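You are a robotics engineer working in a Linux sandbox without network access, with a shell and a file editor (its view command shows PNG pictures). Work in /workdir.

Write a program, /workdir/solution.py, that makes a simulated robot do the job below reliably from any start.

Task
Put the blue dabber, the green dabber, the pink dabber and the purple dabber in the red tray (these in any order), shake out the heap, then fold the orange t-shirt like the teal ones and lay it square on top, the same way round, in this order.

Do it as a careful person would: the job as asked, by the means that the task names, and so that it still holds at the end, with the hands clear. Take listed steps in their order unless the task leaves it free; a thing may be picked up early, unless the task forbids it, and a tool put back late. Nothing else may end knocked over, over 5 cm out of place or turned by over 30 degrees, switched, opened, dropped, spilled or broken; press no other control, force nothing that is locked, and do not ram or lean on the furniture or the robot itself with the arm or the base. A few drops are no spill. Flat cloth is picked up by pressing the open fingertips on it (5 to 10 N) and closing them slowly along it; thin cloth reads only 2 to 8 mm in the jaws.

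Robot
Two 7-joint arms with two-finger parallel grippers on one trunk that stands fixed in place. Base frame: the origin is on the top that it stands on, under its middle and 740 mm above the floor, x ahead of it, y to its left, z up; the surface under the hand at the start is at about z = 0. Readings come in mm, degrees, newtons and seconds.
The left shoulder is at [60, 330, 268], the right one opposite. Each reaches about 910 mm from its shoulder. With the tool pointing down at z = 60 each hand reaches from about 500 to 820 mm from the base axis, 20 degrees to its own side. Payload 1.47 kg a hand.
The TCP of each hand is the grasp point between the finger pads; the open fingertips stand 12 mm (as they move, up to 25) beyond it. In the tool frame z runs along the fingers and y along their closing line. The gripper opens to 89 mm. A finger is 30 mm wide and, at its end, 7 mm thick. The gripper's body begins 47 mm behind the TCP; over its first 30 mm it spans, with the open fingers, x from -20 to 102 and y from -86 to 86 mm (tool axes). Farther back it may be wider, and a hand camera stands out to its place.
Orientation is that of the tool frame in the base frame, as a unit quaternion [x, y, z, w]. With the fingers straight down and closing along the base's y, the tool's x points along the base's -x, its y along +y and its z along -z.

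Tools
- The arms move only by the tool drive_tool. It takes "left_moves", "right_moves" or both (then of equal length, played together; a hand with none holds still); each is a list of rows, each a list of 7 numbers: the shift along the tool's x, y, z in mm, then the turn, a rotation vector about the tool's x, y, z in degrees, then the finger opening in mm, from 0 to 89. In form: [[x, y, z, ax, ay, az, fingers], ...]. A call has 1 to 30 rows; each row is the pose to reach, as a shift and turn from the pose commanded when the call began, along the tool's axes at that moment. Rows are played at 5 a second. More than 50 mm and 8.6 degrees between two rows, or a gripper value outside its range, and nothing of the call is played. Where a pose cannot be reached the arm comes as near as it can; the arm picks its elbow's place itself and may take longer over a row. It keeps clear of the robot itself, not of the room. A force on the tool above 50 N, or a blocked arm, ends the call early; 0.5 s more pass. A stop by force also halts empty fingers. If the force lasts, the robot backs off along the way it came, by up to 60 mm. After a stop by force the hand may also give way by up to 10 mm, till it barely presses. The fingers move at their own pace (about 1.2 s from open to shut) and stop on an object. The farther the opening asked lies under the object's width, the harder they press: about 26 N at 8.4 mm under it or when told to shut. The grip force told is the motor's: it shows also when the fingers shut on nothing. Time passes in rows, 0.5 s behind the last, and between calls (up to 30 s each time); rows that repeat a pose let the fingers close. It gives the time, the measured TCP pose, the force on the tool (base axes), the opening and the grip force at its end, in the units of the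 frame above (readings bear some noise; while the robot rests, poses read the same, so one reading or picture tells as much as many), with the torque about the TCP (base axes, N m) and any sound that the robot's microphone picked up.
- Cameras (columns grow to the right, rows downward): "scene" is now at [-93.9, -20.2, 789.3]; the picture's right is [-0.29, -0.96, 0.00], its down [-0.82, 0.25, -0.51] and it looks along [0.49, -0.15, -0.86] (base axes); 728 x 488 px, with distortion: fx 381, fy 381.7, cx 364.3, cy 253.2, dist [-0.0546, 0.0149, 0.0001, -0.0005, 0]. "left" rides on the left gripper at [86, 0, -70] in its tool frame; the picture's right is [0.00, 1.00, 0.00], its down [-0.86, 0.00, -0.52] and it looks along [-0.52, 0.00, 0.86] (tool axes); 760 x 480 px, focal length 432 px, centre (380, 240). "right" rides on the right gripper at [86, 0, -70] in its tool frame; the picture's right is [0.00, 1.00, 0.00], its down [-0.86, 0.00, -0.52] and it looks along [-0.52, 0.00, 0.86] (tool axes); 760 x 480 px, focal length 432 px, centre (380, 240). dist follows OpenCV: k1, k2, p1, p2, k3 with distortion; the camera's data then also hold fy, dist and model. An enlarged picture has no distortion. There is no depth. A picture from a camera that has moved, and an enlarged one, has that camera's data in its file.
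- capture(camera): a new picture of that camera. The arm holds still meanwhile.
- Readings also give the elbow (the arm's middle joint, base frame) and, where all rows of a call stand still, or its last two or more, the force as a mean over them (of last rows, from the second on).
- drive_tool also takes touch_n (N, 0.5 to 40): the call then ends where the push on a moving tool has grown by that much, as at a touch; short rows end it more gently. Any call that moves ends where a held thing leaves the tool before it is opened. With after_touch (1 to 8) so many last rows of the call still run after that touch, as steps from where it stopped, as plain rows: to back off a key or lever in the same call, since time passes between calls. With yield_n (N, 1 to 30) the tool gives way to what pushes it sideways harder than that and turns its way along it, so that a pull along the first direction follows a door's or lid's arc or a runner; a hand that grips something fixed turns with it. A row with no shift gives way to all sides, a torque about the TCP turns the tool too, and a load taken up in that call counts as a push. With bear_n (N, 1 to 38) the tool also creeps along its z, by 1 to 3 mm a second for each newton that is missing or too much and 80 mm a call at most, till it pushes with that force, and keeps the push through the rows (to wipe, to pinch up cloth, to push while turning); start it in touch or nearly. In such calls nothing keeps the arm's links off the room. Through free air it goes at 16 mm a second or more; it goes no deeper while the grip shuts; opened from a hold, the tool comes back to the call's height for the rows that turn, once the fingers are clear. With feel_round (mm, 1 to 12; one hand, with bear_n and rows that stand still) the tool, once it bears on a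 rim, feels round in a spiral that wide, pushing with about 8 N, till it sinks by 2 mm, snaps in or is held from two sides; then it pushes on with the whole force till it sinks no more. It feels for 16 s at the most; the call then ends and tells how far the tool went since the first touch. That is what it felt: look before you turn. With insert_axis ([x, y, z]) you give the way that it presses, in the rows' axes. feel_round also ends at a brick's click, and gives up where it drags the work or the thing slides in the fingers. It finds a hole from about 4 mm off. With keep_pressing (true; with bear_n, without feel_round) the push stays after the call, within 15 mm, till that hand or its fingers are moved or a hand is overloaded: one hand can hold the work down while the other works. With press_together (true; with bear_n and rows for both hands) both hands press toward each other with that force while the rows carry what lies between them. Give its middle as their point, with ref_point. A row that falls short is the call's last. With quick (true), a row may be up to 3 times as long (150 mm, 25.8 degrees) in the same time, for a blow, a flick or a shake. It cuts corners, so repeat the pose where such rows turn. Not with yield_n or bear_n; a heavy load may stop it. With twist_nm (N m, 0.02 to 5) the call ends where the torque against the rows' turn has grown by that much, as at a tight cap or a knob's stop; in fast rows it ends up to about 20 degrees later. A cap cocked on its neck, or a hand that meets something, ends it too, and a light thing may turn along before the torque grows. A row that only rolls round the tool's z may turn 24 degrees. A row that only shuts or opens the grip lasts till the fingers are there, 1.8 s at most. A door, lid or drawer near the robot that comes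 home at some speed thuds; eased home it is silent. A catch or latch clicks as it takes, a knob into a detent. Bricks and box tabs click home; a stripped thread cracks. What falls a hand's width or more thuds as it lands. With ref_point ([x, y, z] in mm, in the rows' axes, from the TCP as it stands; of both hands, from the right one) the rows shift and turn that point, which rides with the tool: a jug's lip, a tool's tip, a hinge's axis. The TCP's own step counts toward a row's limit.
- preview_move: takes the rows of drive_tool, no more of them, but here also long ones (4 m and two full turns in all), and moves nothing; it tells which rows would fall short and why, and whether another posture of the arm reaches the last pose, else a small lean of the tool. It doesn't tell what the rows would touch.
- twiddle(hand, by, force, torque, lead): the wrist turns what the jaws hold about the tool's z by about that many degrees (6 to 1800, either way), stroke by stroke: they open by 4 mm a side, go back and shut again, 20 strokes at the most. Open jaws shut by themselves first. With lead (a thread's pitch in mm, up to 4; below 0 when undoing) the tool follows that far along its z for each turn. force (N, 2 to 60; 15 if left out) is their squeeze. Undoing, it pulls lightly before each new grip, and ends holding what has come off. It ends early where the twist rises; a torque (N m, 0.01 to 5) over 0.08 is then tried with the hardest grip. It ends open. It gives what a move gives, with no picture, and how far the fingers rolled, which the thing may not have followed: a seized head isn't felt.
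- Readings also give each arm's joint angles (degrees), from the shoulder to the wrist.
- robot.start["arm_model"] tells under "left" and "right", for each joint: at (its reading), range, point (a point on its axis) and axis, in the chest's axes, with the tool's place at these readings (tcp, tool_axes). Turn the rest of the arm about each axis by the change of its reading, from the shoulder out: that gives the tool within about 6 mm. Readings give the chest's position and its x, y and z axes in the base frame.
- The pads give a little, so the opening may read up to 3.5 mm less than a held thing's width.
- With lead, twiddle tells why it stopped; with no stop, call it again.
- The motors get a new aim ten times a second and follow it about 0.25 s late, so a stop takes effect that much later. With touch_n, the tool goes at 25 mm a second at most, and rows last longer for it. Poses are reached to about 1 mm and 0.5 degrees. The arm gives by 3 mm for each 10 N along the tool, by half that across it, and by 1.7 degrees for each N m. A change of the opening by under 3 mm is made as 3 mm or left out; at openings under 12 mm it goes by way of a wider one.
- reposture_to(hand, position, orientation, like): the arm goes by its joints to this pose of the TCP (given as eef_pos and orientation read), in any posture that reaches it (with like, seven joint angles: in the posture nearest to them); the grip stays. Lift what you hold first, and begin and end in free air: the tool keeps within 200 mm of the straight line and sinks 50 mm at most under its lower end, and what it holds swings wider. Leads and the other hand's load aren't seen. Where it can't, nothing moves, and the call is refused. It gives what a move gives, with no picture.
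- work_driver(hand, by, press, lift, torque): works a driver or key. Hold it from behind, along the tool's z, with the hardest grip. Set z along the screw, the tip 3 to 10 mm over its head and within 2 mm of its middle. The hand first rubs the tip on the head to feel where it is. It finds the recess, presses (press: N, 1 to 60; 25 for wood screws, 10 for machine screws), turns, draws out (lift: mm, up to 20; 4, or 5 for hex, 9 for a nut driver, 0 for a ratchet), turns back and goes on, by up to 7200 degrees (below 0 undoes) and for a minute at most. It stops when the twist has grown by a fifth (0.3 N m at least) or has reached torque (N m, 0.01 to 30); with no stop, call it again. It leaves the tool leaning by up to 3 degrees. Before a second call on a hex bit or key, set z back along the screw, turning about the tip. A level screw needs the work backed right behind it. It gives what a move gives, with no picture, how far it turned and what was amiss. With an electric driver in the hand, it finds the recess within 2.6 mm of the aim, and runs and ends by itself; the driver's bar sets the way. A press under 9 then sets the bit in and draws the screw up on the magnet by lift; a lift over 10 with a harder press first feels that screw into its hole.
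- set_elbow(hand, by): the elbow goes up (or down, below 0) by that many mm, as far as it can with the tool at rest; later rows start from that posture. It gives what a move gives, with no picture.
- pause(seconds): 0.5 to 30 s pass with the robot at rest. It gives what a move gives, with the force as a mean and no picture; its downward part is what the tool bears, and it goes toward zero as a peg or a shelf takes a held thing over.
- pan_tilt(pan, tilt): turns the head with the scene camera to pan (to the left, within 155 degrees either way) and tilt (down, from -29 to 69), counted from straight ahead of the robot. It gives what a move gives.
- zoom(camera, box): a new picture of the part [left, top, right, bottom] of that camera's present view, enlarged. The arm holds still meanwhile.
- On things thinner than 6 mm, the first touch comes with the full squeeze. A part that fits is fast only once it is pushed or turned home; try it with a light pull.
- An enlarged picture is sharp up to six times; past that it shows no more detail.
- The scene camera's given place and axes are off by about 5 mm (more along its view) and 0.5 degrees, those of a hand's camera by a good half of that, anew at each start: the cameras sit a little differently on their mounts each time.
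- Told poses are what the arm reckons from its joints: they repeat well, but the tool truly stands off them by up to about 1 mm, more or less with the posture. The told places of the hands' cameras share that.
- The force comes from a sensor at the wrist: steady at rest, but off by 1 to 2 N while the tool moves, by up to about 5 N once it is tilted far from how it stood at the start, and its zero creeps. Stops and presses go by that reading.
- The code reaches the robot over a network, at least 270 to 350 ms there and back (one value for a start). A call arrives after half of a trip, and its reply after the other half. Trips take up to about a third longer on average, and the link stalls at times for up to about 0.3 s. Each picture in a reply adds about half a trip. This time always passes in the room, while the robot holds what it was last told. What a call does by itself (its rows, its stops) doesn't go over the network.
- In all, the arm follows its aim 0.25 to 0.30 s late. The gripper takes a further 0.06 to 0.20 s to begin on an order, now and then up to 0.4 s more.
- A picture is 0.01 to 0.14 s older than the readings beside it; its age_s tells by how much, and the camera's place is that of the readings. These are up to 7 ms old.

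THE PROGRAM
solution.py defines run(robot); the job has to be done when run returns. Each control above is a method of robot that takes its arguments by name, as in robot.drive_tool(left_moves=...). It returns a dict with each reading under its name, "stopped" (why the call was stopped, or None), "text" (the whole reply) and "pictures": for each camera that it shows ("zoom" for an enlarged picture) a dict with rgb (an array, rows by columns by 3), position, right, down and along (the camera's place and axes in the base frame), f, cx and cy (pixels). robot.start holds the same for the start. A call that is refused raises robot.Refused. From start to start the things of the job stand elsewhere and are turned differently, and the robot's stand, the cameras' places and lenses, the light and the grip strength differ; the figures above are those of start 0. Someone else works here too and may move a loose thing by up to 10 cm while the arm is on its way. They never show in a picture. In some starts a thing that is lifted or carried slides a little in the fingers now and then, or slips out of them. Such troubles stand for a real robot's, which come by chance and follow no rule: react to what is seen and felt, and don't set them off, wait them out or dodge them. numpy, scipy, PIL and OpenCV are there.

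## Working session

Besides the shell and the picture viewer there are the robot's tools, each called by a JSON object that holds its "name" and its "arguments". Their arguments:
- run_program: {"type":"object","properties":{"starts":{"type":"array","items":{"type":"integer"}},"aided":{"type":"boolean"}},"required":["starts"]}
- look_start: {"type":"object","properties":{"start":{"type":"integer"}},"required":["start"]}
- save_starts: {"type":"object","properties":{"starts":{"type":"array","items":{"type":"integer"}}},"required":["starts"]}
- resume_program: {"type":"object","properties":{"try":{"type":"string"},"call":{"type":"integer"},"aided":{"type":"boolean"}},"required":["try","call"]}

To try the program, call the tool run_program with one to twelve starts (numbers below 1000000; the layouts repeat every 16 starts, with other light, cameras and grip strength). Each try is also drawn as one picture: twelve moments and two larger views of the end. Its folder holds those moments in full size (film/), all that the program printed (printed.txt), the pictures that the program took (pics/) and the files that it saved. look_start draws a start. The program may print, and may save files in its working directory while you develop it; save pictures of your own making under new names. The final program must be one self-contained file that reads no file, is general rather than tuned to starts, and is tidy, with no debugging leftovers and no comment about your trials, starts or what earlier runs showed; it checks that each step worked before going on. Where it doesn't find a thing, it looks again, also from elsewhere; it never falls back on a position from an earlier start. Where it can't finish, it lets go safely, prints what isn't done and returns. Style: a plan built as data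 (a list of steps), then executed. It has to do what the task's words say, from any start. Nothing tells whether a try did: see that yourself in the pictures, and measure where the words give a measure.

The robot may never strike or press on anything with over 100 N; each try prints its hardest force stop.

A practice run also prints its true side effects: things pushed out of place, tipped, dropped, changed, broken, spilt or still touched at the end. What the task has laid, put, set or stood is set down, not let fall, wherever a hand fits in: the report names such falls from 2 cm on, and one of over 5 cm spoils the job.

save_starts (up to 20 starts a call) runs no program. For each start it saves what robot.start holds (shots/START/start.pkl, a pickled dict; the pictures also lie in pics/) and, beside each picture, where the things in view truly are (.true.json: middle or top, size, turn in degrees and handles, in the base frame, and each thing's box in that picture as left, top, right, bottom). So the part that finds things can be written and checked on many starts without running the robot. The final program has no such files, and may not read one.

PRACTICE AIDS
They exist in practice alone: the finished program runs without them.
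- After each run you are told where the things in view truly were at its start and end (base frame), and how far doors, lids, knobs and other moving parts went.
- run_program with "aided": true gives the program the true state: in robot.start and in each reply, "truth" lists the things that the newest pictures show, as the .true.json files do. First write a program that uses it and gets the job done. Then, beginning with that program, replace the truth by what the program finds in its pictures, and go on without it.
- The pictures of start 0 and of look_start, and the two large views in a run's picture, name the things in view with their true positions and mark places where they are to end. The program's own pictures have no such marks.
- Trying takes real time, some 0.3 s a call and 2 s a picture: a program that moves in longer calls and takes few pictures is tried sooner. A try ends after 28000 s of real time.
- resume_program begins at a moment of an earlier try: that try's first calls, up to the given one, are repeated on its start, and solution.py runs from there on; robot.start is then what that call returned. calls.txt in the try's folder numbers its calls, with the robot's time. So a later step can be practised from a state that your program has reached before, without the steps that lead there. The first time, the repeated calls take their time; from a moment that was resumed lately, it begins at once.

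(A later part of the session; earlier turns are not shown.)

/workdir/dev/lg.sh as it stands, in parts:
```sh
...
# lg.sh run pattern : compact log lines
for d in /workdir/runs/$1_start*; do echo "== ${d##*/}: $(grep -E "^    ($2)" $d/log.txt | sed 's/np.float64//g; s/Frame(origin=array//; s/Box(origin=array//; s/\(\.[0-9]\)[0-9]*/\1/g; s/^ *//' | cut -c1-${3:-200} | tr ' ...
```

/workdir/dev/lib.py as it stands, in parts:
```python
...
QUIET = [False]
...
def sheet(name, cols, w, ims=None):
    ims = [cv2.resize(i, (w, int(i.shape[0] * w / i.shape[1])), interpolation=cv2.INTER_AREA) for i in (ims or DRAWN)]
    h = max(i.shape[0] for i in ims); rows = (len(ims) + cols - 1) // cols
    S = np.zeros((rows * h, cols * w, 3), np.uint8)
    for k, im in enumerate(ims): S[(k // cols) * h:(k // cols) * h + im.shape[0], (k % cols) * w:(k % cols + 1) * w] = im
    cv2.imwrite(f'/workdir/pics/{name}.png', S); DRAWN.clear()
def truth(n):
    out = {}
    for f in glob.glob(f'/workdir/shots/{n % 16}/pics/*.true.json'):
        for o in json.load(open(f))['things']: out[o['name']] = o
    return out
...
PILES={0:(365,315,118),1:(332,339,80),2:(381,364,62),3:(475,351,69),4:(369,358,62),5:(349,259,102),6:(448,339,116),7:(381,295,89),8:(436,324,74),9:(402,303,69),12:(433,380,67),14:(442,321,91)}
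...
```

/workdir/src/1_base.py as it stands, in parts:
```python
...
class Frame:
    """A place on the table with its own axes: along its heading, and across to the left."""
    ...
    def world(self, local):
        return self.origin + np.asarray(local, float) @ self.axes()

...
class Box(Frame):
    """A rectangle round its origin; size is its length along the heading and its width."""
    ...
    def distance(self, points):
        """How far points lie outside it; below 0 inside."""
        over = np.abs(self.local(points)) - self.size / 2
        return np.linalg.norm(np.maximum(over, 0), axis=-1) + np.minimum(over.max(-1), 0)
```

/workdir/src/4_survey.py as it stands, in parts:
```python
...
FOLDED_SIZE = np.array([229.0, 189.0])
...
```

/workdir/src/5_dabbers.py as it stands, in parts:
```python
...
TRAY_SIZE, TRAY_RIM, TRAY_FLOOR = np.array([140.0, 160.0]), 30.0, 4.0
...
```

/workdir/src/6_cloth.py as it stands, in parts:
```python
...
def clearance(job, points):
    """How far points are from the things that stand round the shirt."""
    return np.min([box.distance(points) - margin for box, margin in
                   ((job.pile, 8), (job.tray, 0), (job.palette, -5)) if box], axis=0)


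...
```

View /workdir/pics/s.png

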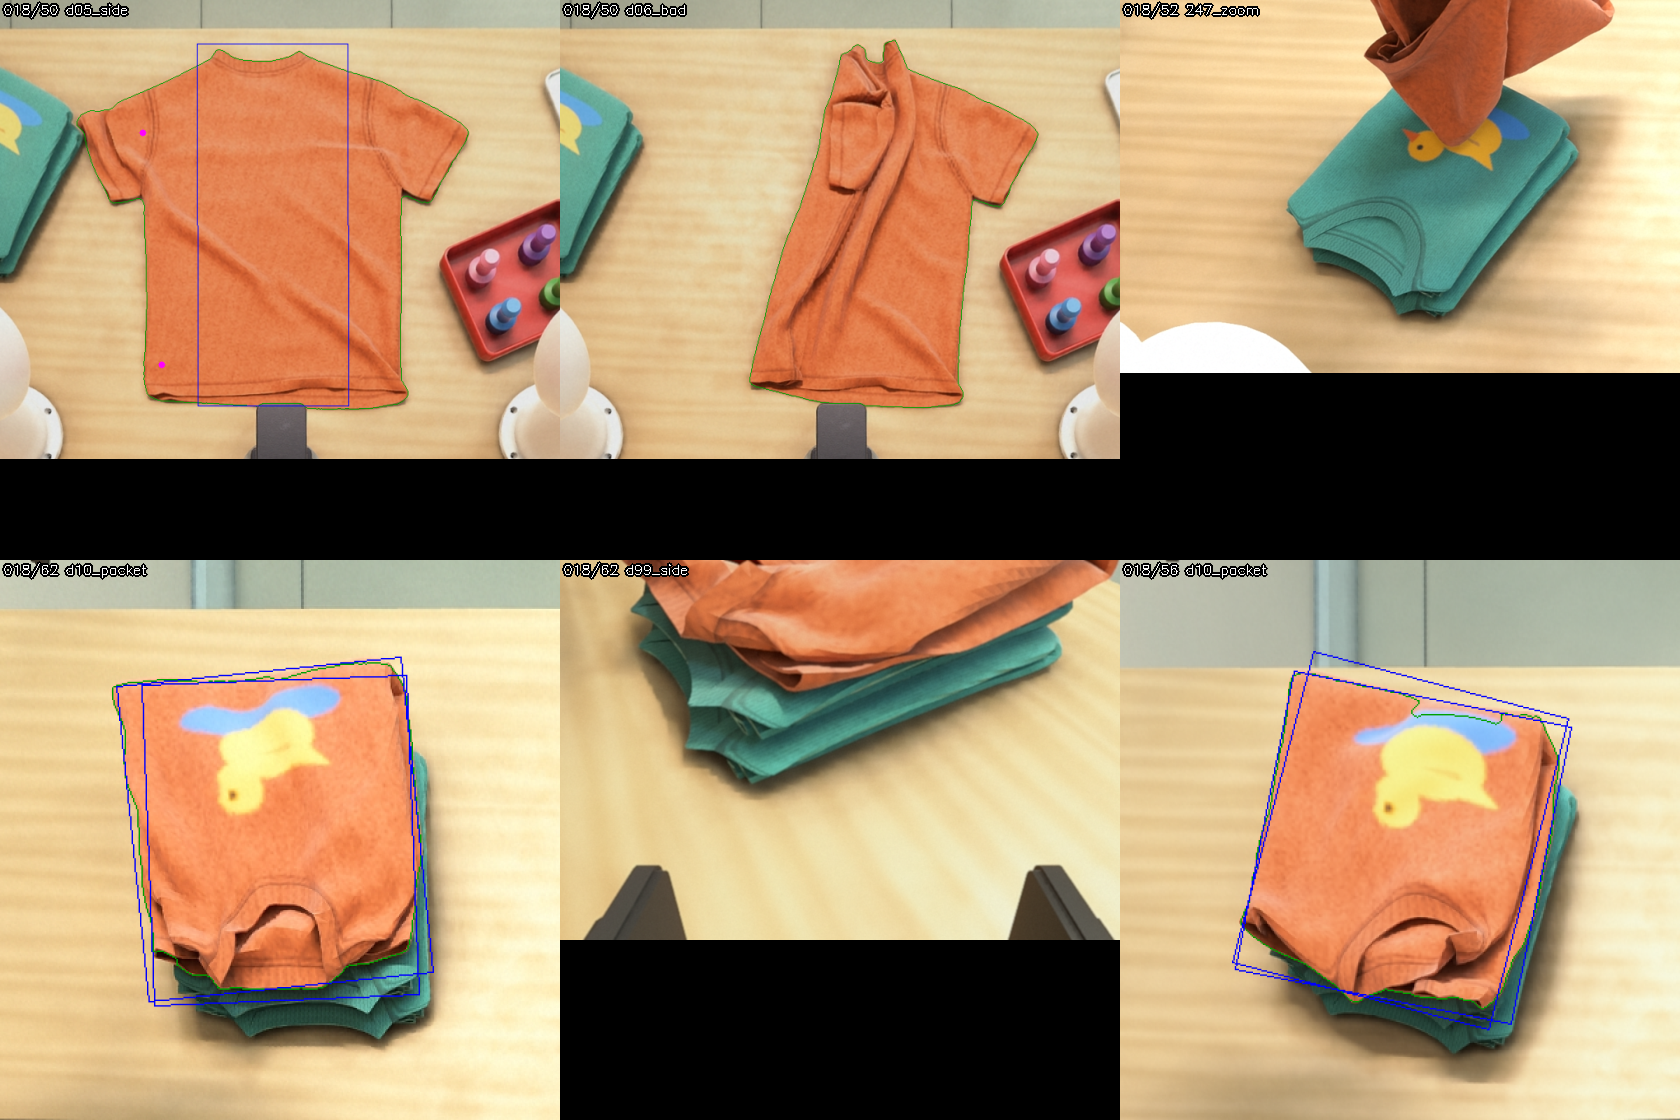

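```bash
cd /workdir && for d in runs/016_start{1,4,5,14,7} runs/018_start{49,50,52,53,56,62}; do echo $d $(grep -E "^    place" $d/log.txt | tail -1 | sed 's/np.float64//;s/Frame(origin=array//') "->" $(grep -m1 "flat?" $d/log.txt | sed 's/np.float64//;s/Frame(origin=array//' | cut -c1-50) $(grep -m1 "flat?" $d/log.txt | sed 's/.*top/top/' | cut -c1-40) $(grep -E "^    (span|heading)" $d/log.txt | tail -2| cut -c1-36); done; cat > /tmp/a.py <<'E'
exec(open('dev/lib.py').read())
QUIET[0]=True
PILES.update({13:(466,313,91),15:(439,258,75)})
class J: pass
for n in range(16):
    t=truth(n); j=J()
    if n in PILES: p=PILES[n]
    elif 'folded teal t-shirt' in t: p=(*t['folded teal t-shirt']['centre'][:2],t['folded teal t-shirt']['yaw'])
    else: print(n,'no pile'); continue
    j.pile=Box(np.array(p[:2],float),p[2]-90,FOLDED_SIZE)
    o=t['red tray']; j.tray=Box(np.array((o.get('centre') or o['top'])[:2]),o['yaw']-90,TRAY_SIZE)
    o=t['white palette']; j.palette=Box(np.array(o['centre'][:2]),o['yaw']-90,np.array([138.,160]))
    x=t['orange t-shirt']['centre'][0]; j.far_edge=550 if x<320 else 600 if x<370 else 650
    body=np.array([(a,s*160) for a in (0,60,130,200,250) for s in (1,-1)]); sl=np.array([(318,239),(285,220),(255,200),(345,205)])
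    best={}
    for h in range(-21,22,3):
        for x0 in range(80,j.far_edge-440,10):
            for y0 in range(-100,101,5):
                f=Frame(np.array([x0,y0],float),h)
                if f.world([[440,55],[440,-55],[400,140],[400,-140]])[:,0].max()>j.far_edge-12 or f.world([[0,158],[0,-158]])[:,0].min()<70 or clearance(j,f.world(body)).min()<12: continue
                l=j.pile.distance(f.world(sl)).min()-8; r=j.tray.distance(f.world(sl*[1,-1])).min(); q=j.palette.distance(f.world(sl*[1,-1])).min()
                for k,v in (('all',min(l,r,q+5)),('nopal',min(l,r)),('left',l if r>0 else -99)):
                    if v>best.get(k,(-999,))[0]: best[k]=(round(v),x0,y0,h)
    print(n,j.far_edge,best)
E
python3 /tmp/a.py
```

```text
runs/016_start1 place ((1408.0899023426678), ([100., 5.]), heading=-6)) -> flat? ([91.4, 13.8]), heading=(-7.669778065660 top [403.2 422.7 428.8 441.2 418.3] Fals heading 10.12742968836477 275.92 span 300.0
runs/016_start4 place ((346.3490963768975), ([140., -5.]), heading=0)) -> flat? ([130. , 2.9]), heading=(-0.1909852243 top [412.3 428.2 433. 445.8 419.7] Fals heading 10.210926866548618 276.4 span 300.0
runs/016_start5 place ((4182.596666967867), ([100., 5.]), heading=-12)) -> flat? ([98.8, 4.6]), heading=(-12.78309814873 top [403.4 424.1 428.4 442.1 417.4] Fals heading 5.561613244913872 268.82 span 300.0
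runs/016_start14 place ((542.0858890365155), ([160., 25.]), heading=-9)) -> flat? ([143.4, 35.3]), heading=(-7.9418264425 top [409.1 428.3 428.3 441.8 418.2] Fals heading 9.667660453660034 268.26 span 292.305624457116
runs/016_start7 place ((2002.6004282024176), ([120., 10.]), heading=-12)) -> flat? ([107.6, 2.4]), heading=(-7.6895942127 top [411. 433.4 428.2 435. 412.1] Fals heading -92.48219529449001 277.2 span 300.0
runs/018_start49 place ((1403.6663389542318), ([100., 5.]), heading=-6)) -> flat? [90.5 12.2] -6.6 hem -9 widths [310.3 30 top [-16.9 -13.5 4.4 4.1 12.2] beyond [] heading 11.449221156955502 275.5 span 300.0
runs/018_start50 place ((1187.0727584827987), ([100., 5.]), heading=-6)) -> flat? [93.6 11.8] -3.8 hem 1 widths [314.1 314 top [-1.6 -7. 5.5 11.1 9.4] beyond [] heading -91.45275003723376 276.1 span 300.0
runs/018_start52 place ((336.67509345468324), ([140., 0.]), heading=0)) -> flat? [133.1 5.3] -1.2 hem -2 widths [312.7 31 top [-6.9 -6.9 5. 9.9 8.9] beyond [] heading 8.045737245067414 278.23 span 300.0
runs/018_start53 place ((4693.711152086371), ([100., 5.]), heading=-12)) -> flat? [96.3 6.7] -15.0 hem -3 widths [317.1 31 top [-13.9 -13.6 -2.3 4. 5.7] beyond [] heading 5.376574304424082 271.73 span 293.51223199958577
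runs/018_start56 place ((513.27042414105), ([120., 10.]), heading=-12)) -> flat? [115.4 9. ] -13.4 hem -3 widths [317. 31 top [ -7.1 -14.2 0.7 7.1 8.6] beyond [] heading 6.29411179527267 273.695 span 296.00669704572584
runs/018_start62 place ((519.8626532643634), ([160., 25.]), heading=-9)) -> flat? [155.5 29.6] -11.2 hem -4 widths [315.1 top [-0.5 -8. 3.7 10.1 12.2] beyond [] heading 8.839639349326433 271.93 span 300.0
0 550 {'all': (24, 90, -70, 3), 'nopal': (24, 90, -70, 3), 'left': (49, 90, -50, -3)}
1 550 {'all': (10, 90, -55, 6), 'nopal': (30, 90, -75, 6), 'left': (54, 80, -85, 3)}
2 550 {'all': (31, 80, -45, 3), 'nopal': (31, 80, -45, 3), 'left': (31, 80, -45, 3)}
3 650 {'all': (69, 130, -100, 12), 'nopal': (69, 150, -100, 9), 'left': (119, 200, -10, -21)}
4 600 {'all': (6, 140, 35, -6), 'nopal': (6, 140, 35, -6), 'left': (11, 140, 30, -6)}
5 550 {'all': (-11, 90, -25, -6), 'nopal': (2, 90, -55, -3), 'left': (7, 90, -40, -6)}
6 650 {'all': (53, 190, 75, -18), 'nopal': (80, 190, -100, 3), 'left': (176, 200, -55, -18)}
7 600 {'all': (-3, 140, 55, -15), 'nopal': (0, 140, 50, -15), 'left': (2, 140, 50, -15)}
8 600 {'all': (28, 150, 55, -21), 'nopal': (35, 150, 30, -18), 'left': (60, 150, 5, -18)}
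9 600 {'all': (11, 100, -95, 9), 'nopal': (11, 100, -95, 9), 'left': (19, 90, -90, 6)}
10 600 {'all': (37, 140, 25, -12), 'nopal': (61, 140, -45, -6), 'left': (123, 150, 0, -21)}
11 no pile
12 600 {'all': (65, 130, -100, 21), 'nopal': (65, 130, -100, 21), 'left': (84, 100, -85, 9)}
13 600 {'all': (27, 150, 30, -18), 'nopal': (51, 140, -45, -6), 'left': (92, 150, 10, -21)}
14 650 {'all': (14, 190, 50, -15), 'nopal': (14, 190, 50, -15), 'left': (35, 200, 60, -18)}
15 650 {'all': (34, 130, 100, 21), 'nopal': (34, 130, 100, 21), 'left': (34, 130, 100, 21)}
```

```bash
cd /workdir && cat > /tmp/a.py <<'E'
exec(open('dev/lib.py').read())
ims=[cv2.imread(f)[60:345,70:330] for f in [f'runs/016_start{s}/d07_packet.png' for s in (1,4,5,14)]+[f'runs/018_start{s}/d08_packet.png' for s in (52,56,62)]]
ims.append(cv2.imread('runs/016_start5/d08_final.png')[50:335,60:320])
sheet('s',4,440,ims)
E
python3 /tmp/a.py
```

```text
(no output)
```

View /workdir/pics/s.png

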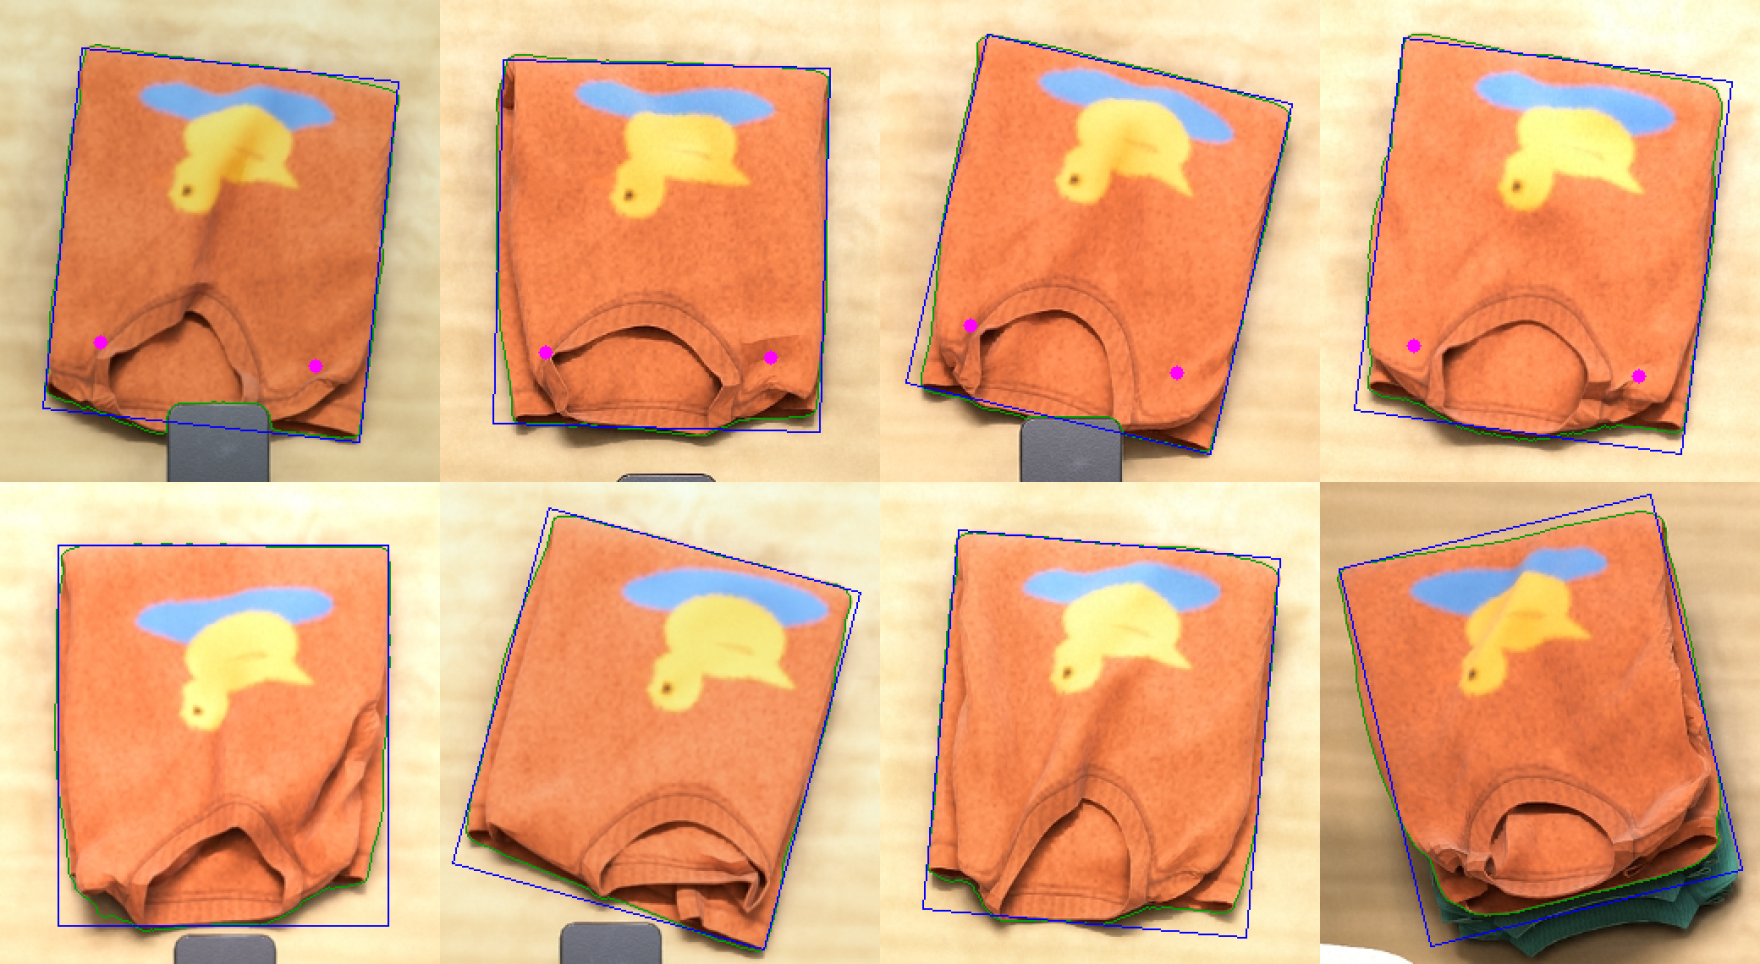

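```bash
cd /workdir && ls && ls src dev runs | head -120 && wc -l src/*.py && cat build.sh dev/ed.py dev/t3.py dev/hooks.py dev/lg.sh
```

```text
__pycache__
build.sh
dev
pics
runs
shots
solution.py
src
start0
dev:
base.py
cloth0.py
colstat.py
dbg.py
ed.py
hooks.py
kin.py
lg.sh
lib.py
p1.py
p2.py
p3.py
p4.py
p5.py
p6.py
p7.py
p8.py
sheet.py
t1.py
t2.py
t3.py
t4.py
vis0.py

runs:
002_start1
003_start0
004_start0
004_start1
005_start1
006_start0
006_start1
006_start11
006_start3
007_start0
008_start0
009_start0
010_start2
010_start5
011_start10
011_start3
012_start0
012_start1
012_start12
012_start14
012_start2
012_start3
012_start4
012_start5
012_start6
012_start7
012_start8
012_start9
013_start0
013_start5
013_start6
013_start7
014_start0
014_start5
014_start6
014_start7
015_start16
015_start22
015_start3
015_start39
015_start46
015_start5
016_start0
016_start1
016_start14
016_start15
016_start2
016_start4
016_start5
016_start7
017_start15
018_start48
018_start49
018_start50
018_start51
018_start52
018_start53
018_start55
018_start56
018_start57
018_start61
018_start62
018_start63

src:
1_base.py
2_arms.py
3_eyes.py
4_survey.py
5_dabbers.py
6_cloth.py
7_shake.py
8_fold.py
9_plan.py
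   74 src/1_base.py
  204 src/2_arms.py
  202 src/3_eyes.py
  137 src/4_survey.py
  184 src/5_dabbers.py
  131 src/6_cloth.py
  289 src/7_shake.py
  181 src/8_fold.py
   82 src/9_plan.py
 1484 total
#!/bin/bash
# build.sh dev/tN.py : development build
cd /workdir; cat src/[0-9]*.py dev/hooks.py "$@" > solution.py; python3 -m py_compile solution.py
def sub(p, *pairs):
    s=open(p).read()
    for a,b in pairs:
        assert s.count(a)==1,(p,a,s.count(a))
        s=s.replace(a,b)
    open(p,'w').write(s)
def cut(p,a,b,new):
    s=open(p).read(); i=s.index(a); j=s.index(b,i) if b else len(s)
    open(p,'w').write(s[:i]+new+s[j:])

ROUNDS = 4
def inspect(job):
    p = job.pile
    for hand, xy, z, yaw, lean in (("right", p.world([-20, -230]), 90, 180 + p.heading + 90, 50),):
        xy = p.origin - 190 * unit(bearing("right", p.origin))
        job.arms.travel(hand, Pose(xy, 110, 180 + bearing(hand, xy), 0, 55))
        job.arms.move(*[{hand: Pose(xy, 40, 180 + bearing(hand, xy), 88, 70)}] * 5)
        cv2.imwrite("d99_side.png", job.eyes.hand(hand).rgb[:380, 100:660, ::-1])
        job.arms.move({hand: Pose(xy, 150, 180 + bearing(hand, xy), 88, 40)})
def run(robot):
    global PACKET_DIP, PACKET_BITE
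    robot = Spy(robot)
    job = Job(robot)
    for s in PLAN[7:]: s.tries = 1
    execute(job, PLAN[:2]); keep("fix", (job.eyes.fix, job.far_edge))
    execute(job, PLAN[2:])
    with suppress(Setback): inspect(job)


# ---- development hooks
import os, time, pickle, traceback
np.set_printoptions(suppress=True, precision=1, linewidth=220)
T0 = time.time()
LOG = open("log.txt", "w")
START = int(os.getcwd().split("start")[-1].split("_")[0])
def note(*x):
    print("   ", " ".join(" ".join(str(v) for v in x).split()), file=LOG, flush=True)
COUNT = [0]
def draw(name, m, mask=None, lines=(), dots=(), text=""):
    im = np.ascontiguousarray(m.rgb[..., ::-1])
    if mask is not None:
        cs, _ = cv2.findContours(mask.astype(np.uint8), cv2.RETR_LIST, cv2.CHAIN_APPROX_NONE)
        cv2.drawContours(im, cs, -1, (0, 160, 0), 1)
    for l in lines:
        cv2.polylines(im, [np.round((m.high - np.array(l))[:, ::-1]).astype(np.int32)], True, (255, 0, 0), 1)
    for d in dots:
        cv2.circle(im, tuple(int(v) for v in (m.high - d)[::-1]), 4, (255, 0, 255), -1)
    cv2.putText(im, text, (3, im.shape[0] - 8), 0, 0.6, (0, 0, 0), 2)
    COUNT[0] += 1
    cv2.imwrite(f"d{COUNT[0]:02d}_{name}.png", im)
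def keep(name, obj):
    COUNT[0] += 1
    pickle.dump(obj, open(f"k{COUNT[0]:02d}_{name}.pkl", "wb"))
class Spy:
    def __init__(self, robot):
        self.r, self.start, self.Refused, self.n = robot, robot.start, robot.Refused, 0
        self.truth = robot.start.get("truth")
        self.seen = None
    def __getattr__(self, name):
        def call(**kw):
            self.n += 1
            try:
                r = getattr(self.r, name)(**kw)
            except self.Refused as e:
                print(f"#{self.n} {name} REFUSED {e}", file=LOG, flush=True); raise
            who = [f.name for f in traceback.extract_stack()[:-1] if f.name not in ("move", "play", "<genexpr>", "travel")][-1]
            s = f"#{self.n} {name[:5]} {who}"
            if "left_eef_pos" in r:
                s += f" t={r['time']:.0f}/{time.time() - T0:.0f}"
                for h in HANDS:
                    if h + "_moves" in kw or kw.get("hand") == h:
                        q = r[h + "_joint angles"]
                        s += f" |{h[0]} {np.round(r[h + '_eef_pos']).astype(int).tolist()} w{r[h + '_gripper_width']} F{np.round(r[h + '_contact_force']).astype(int).tolist()} e{np.round(r[h + '_elbow'][:2]).astype(int).tolist()} j{q[2]:.0f},{q[6]:.0f}".replace(", ", ",")
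                s += " " + " / ".join(l[:190] for l in r["text"].split("\n") if not l.startswith(("time", "left_", "right_", "chest", "head pan", "left joints allow", "right joints allow", "hardest press", "stops so far")) and "as much as was asked" not in l)
                if r["stopped"] and "as much as" in r["stopped"]: s += " touch"
            if name not in ("zoom", "capture"): print(s, file=LOG, flush=True)
            if r.get("truth"):
                self.truth = r["truth"]
                for t in r["truth"]:
                    if "orange" in t["name"] and name == "zoom":
                        s = f"truth {np.array(t['own_corners'], int).tolist()} neck {t['neck']} open {t['lies_open']} top {t['top_z']} mid {t['centre']} corners {np.array(t['corners'], int)[:, :2].tolist()}"
                        if s != self.seen: note(s)
                        self.seen = s
            return r
        return call
#!/bin/bash
# lg.sh run pattern : compact log lines
for d in /workdir/runs/$1_start*; do echo "== ${d##*/}: $(grep -E "^    ($2)" $d/log.txt | sed 's/np.float64//g; s/Frame(origin=array//; s/Box(origin=array//; s/\(\.[0-9]\)[0-9]*/\1/g; s/^ *//' | cut -c1-${3:-200} | tr '\n' ';')"; done
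```

```bash
cd /workdir && cat src/1_base.py src/2_arms.py
```

```text
"""Put four dabbers in the red tray, shake out the orange t-shirt, fold it and lay it on the teal pile.

Lengths are in mm, angles in degrees, places in the base frame. A heading is an angle about the vertical,
counted from straight ahead. The job is the list PLAN at the end of the file; run() works through it.
"""
from contextlib import suppress
from dataclasses import dataclass, replace
from itertools import combinations, product, takewhile
from typing import Callable

import cv2
import numpy as np
from scipy import ndimage
from scipy.optimize import least_squares
from scipy.spatial.transform import Rotation

HANDS = ("left", "right")
SIDE = {"left": 1, "right": -1}


class Setback(Exception):
    """Something did not work; the plan decides where to take up the job again."""


def unit(heading):
    return np.array([np.cos(np.radians(heading)), np.sin(np.radians(heading))])


def heading_of(vector):
    return float(np.degrees(np.arctan2(vector[1], vector[0])))


def wrap(angle):
    return (angle + 180.0) % 360.0 - 180.0


def norm(vector):
    return float(np.linalg.norm(vector))


def at_height(points, z):
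    points = np.asarray(points, float)
    return np.concatenate([points, np.full(points.shape[:-1] + (1,), float(z))], -1)


@dataclass
class Frame:
    """A place on the table with its own axes: along its heading, and across to the left."""
    origin: np.ndarray
    heading: float

    def axes(self):
        return np.array([unit(self.heading), unit(self.heading + 90)])

    def world(self, local):
        return self.origin + np.asarray(local, float) @ self.axes()

    def local(self, world):
        return (np.asarray(world, float) - self.origin) @ self.axes().T


@dataclass
class Box(Frame):
    """A rectangle round its origin; size is its length along the heading and its width."""
    size: np.ndarray
    height: float = 0.0

    def corners(self, margin=0.0):
        return self.world(np.array([[1, 1], [-1, 1], [-1, -1], [1, -1]]) * (self.size / 2 + margin))

    def distance(self, points):
        """How far points lie outside it; below 0 inside."""
        over = np.abs(self.local(points)) - self.size / 2
        return np.linalg.norm(np.maximum(over, 0), axis=-1) + np.minimum(over.max(-1), 0)


# ---------------------------------------------------------------------------------------------- arms

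SHOULDER = {hand: np.array([60.0, 330.0 * side]) for hand, side in SIDE.items()}
SHOULDER_Z = 268.0
UPPER_ARM, FOREARM = 297.7, 351.2
WRIST_OFFSET, WRIST_TO_TIP = 76.0, 272.0
TIP = 25.0              # the nearly shut fingertips stand this far beyond the TCP
FINGER_WIDTH, FINGER_THICKNESS = 30.0, 7.0
ELBOW_ROOM = 130.0      # kept between an elbow joint and a wall
HOVER = 120.0           # fingertips at this height clear all that stands on the table
FINGERS_DOWN = Rotation.from_quat([0, 1, 0, 0])


@dataclass
class Pose:
    """A hand, told by its fingertips. With yaw 180 the fingers close along y and the camera is on the far side.

    lean tips the fingers away from the shoulder; left out, it is the least that the arm needs there.
    tilt tips them further, by so many degrees toward x and y.
    """
    xy: np.ndarray
    z: float
    yaw: float
    opening: float = 0.0
    lean: float = None
    tilt: tuple = (0.0, 0.0)


def bearing(hand, xy):
    return heading_of(np.asarray(xy[:2]) - SHOULDER[hand])


def roll(hand, xy, yaw):
    """How far the wrist is rolled from the middle of its range."""
    return yaw - 180.0 - bearing(hand, xy)


def easiest_half_turns(hand, stations):
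    """The half turns to add to the yaws of these (xy, yaw) so that the wrist rolls least."""
    return min((-360, -180, 0, 180, 360), key=lambda add: max(abs(roll(hand, xy, yaw + add)) for xy, yaw in stations))


def arm_triangle(hand, tip, lean):
    """For an arm in its upright plane: the wrist's reach and distance, and the upper arm's elevation (radians)."""
    lean = np.radians(lean)
    reach = norm(tip[:2] - SHOULDER[hand]) - WRIST_TO_TIP * np.sin(lean) - WRIST_OFFSET * np.cos(lean)
    rise = tip[2] - SHOULDER_Z + WRIST_TO_TIP * np.cos(lean) - WRIST_OFFSET * np.sin(lean)
    distance = np.hypot(reach, rise)
    cosine = (UPPER_ARM ** 2 + distance ** 2 - FOREARM ** 2) / (2 * UPPER_ARM * distance)
    return reach, distance, np.arctan2(rise, reach) + np.arccos(np.clip(cosine, -1, 1))


def tool_pose(state):
    """The TCP and its rotation for a state [tip x, y, z, yaw, lean toward x, lean toward y, opening]."""
    turn = (Rotation.from_rotvec([state[5], -state[4], 0], degrees=True)
            * Rotation.from_euler("z", state[3], degrees=True) * FINGERS_DOWN)
    return state[:3] - turn.apply([0, 0, TIP]), turn


class Arms:
    """Moves the hands through poses, leaning them so that the arms reach and the elbows stay off the walls."""

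    def __init__(self, robot):
        self.robot = robot
        self.reading = robot.start
        self.back_wall = min(self.reading[hand + "_elbow"][0] for hand in HANDS) - ELBOW_ROOM
        self.side_wall = SHOULDER["left"][1] + 2 * ELBOW_ROOM
        self.aim = {hand: self.measured(hand, self.width(hand)) for hand in HANDS}

    def width(self, hand):
        return self.reading[hand + "_gripper_width"]

    def tip(self, hand):
        return self.aim[hand][:3].copy()

    def pose(self, hand, **changes):
        state = self.aim[hand]
        return Pose(**{"xy": state[:2].copy(), "z": state[2], "yaw": state[3], "opening": state[6], **changes})

    def measured(self, hand, opening):
        turn = Rotation.from_quat(self.reading[hand + "_orientation"])
        fingers = turn.apply([0, 0, 1])
        tip = np.array(self.reading[hand + "_eef_pos"]) + TIP * fingers
        lean = unit(heading_of(fingers)) * np.degrees(np.arctan2(norm(fingers[:2]), -fingers[2]))
        upright = Rotation.from_rotvec([-lean[1], lean[0], 0], degrees=True) * turn
        rolled = wrap(roll(hand, tip, heading_of(upright.apply([0, 1, 0])) - 90))
        return np.array([*tip, rolled + 180 + bearing(hand, tip), *lean, opening])

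    def least_lean(self, hand, tip):
        leans = np.arange(-45, 65, 0.25)
        reach, distance, elevation = arm_triangle(hand, tip, leans)
        behind = -1.1 * UPPER_ARM * np.cos(elevation)       # in any direction, for the arm swings its elbow freely
        room = min(SHOULDER[hand][0] - self.back_wall, self.side_wall - SHOULDER[hand][1]) - ELBOW_ROOM
        excess = [distance - 622, 146 - distance, 120 - reach, behind - room]
        return leans[np.argmin(10 * np.maximum(excess, 0).sum(0) + np.abs(leans))]

    def lean_vector(self, hand, tip, lean=None):
        return unit(bearing(hand, tip)) * (self.least_lean(hand, tip) if lean is None else lean)

    def state(self, hand, pose):
        """The state for a pose, raised if a corner of the leaning fingers would touch the table."""
        tip = at_height(pose.xy, pose.z)
        state = np.array([*tip, pose.yaw, *self.lean_vector(hand, tip, pose.lean) + pose.tilt, pose.opening])
        droop = np.abs(tool_pose(state)[1].as_matrix()[2, :2]) @ [FINGER_WIDTH / 2, pose.opening / 2 + FINGER_THICKNESS]
        state[2] = max(pose.z, droop + 2)
        return state

    def between(self, hand, first, last, count):
        """count states from first to last; on the way the lean follows what the arm needs."""
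        states = np.linspace(first, last, count + 1)
        needed = np.array([self.lean_vector(hand, state[:3]) for state in states])
        states[:, 4:6] += needed - np.linspace(needed[0], needed[-1], count + 1)
        return states

    def leg(self, start, goal, shift, turn):
        """Rows for all hands from one waypoint to the next, none longer than shift and turn."""
        count = 1
        while True:
            states = {hand: self.between(hand, start[hand], goal[hand], count) for hand in goal}
            longest = 0.0
            for rows in states.values():
                tools = [tool_pose(state) for state in rows]
                for (p, r), (q, s) in zip(tools, tools[1:]):
                    longest = max(longest, norm(q - p) / shift, np.degrees((r.inv() * s).magnitude()) / turn)
            if longest <= 1.001 or count >= 60:
                return {hand: list(rows[1:]) for hand, rows in states.items()}
            count = max(count + 1, int(count * longest))

    def move(self, *waypoints, shift=45.0, **options):
        """Drives through waypoints ({hand: Pose}) in rows of at most shift. Tells whether a touch ended it."""
        quick = shift > 50
        now = {hand: self.aim[hand] for hand in HANDS if any(hand in way for way in waypoints)}
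        rows = {hand: [] for hand in now}
        for way in waypoints:
            goal = {hand: self.state(hand, way[hand]) if hand in way else now[hand] for hand in now}
            for hand, states in self.leg(now, goal, shift, 20.0 if quick else 8.0).items():
                rows[hand] += states
            now = goal
        if quick:
            options["quick"] = True
        count = len(next(iter(rows.values())))
        return any(self.play({hand: states[i:i + 30] for hand, states in rows.items()}, options)
                   for i in range(0, count, 30))

    def play(self, rows, options):
        moves = {}
        for hand, states in rows.items():
            origin, turn = tool_pose(self.aim[hand])
            moves[hand + "_moves"] = [
                np.r_[turn.inv().apply(p - origin), (turn.inv() * r).as_rotvec(degrees=True), state[6]].tolist()
                for state, (p, r) in zip(states, map(tool_pose, states))]
        self.reading = self.robot.drive_tool(**moves, **options)
        stopped = self.reading["stopped"]
        off = 0.0
        for hand, states in rows.items():
            measured = self.measured(hand, states[-1][6])
            miss = norm(measured[:3] - states[-1][:3])
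            cut_short = stopped or (miss > 7 and norm(self.reading[hand + "_contact_force"]) < 8)
            self.aim[hand] = measured if cut_short or "bear_n" in options else states[-1]
            off = max(off, miss)
        touched = bool(stopped) and "touch_n" in options and "as much as was asked" in stopped
        if not touched and (stopped or (off > 12 and "bear_n" not in options)):
            raise Setback(stopped or "a hand fell short of its pose")
        return touched

    def raise_elbows(self):
        """An elbow that has drifted aside in a swing would drift on toward the walls."""
        for hand in HANDS:
            if abs(self.reading[hand + "_joint angles"][2]) > 18:
                self.reading = self.robot.set_elbow(hand=hand, by=200)

    def travel(self, hand, pose):
        """Goes through free air by the joints and arrives with the elbow upright."""
        state = self.state(hand, pose)
        lean = state[4:6] @ unit(bearing(hand, state))
        _, distance, elevation = arm_triangle(hand, state[:3], lean)
        cosine = (UPPER_ARM ** 2 + FOREARM ** 2 - distance ** 2) / (2 * UPPER_ARM * FOREARM)
        shoulder = 79.8 - np.degrees(elevation)
        elbow = 202.9 - np.degrees(np.arccos(np.clip(cosine, -1, 1)))
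        like = [-SIDE[hand] * bearing(hand, state), shoulder, 0, elbow, 0, 180 - shoulder - elbow - lean,
                SIDE[hand] * roll(hand, state, pose.yaw)]
        position, turn = tool_pose(state)
        try:
            self.reading = self.robot.reposture_to(hand=hand, position=position.tolist(),
                                                   orientation=turn.as_quat().tolist(), like=[float(q) for q in like])
        except self.robot.Refused:
            self.move({hand: replace(pose, opening=self.aim[hand][6])})
            return
        state[6] = self.aim[hand][6]
        self.aim[hand] = self.measured(hand, state[6]) if self.reading["stopped"] else state
        if self.reading["stopped"]:
            raise Setback(self.reading["stopped"])

    def park(self, hands=HANDS):
        """Lifts the hands clear and takes them out of the scene camera's view."""
        low = {hand: self.pose(hand, z=HOVER) for hand in hands if self.tip(hand)[2] < HOVER - 10}
        if low:
            self.move(low)
        for hand in sorted(hands, key=lambda hand: -self.tip(hand)[0]):
            rest = Pose(SHOULDER[hand] + [370, 50 * SIDE[hand]], 270, 180)
            if norm(self.tip(hand) - at_height(rest.xy, rest.z)) > 5:
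                self.travel(hand, rest)
```

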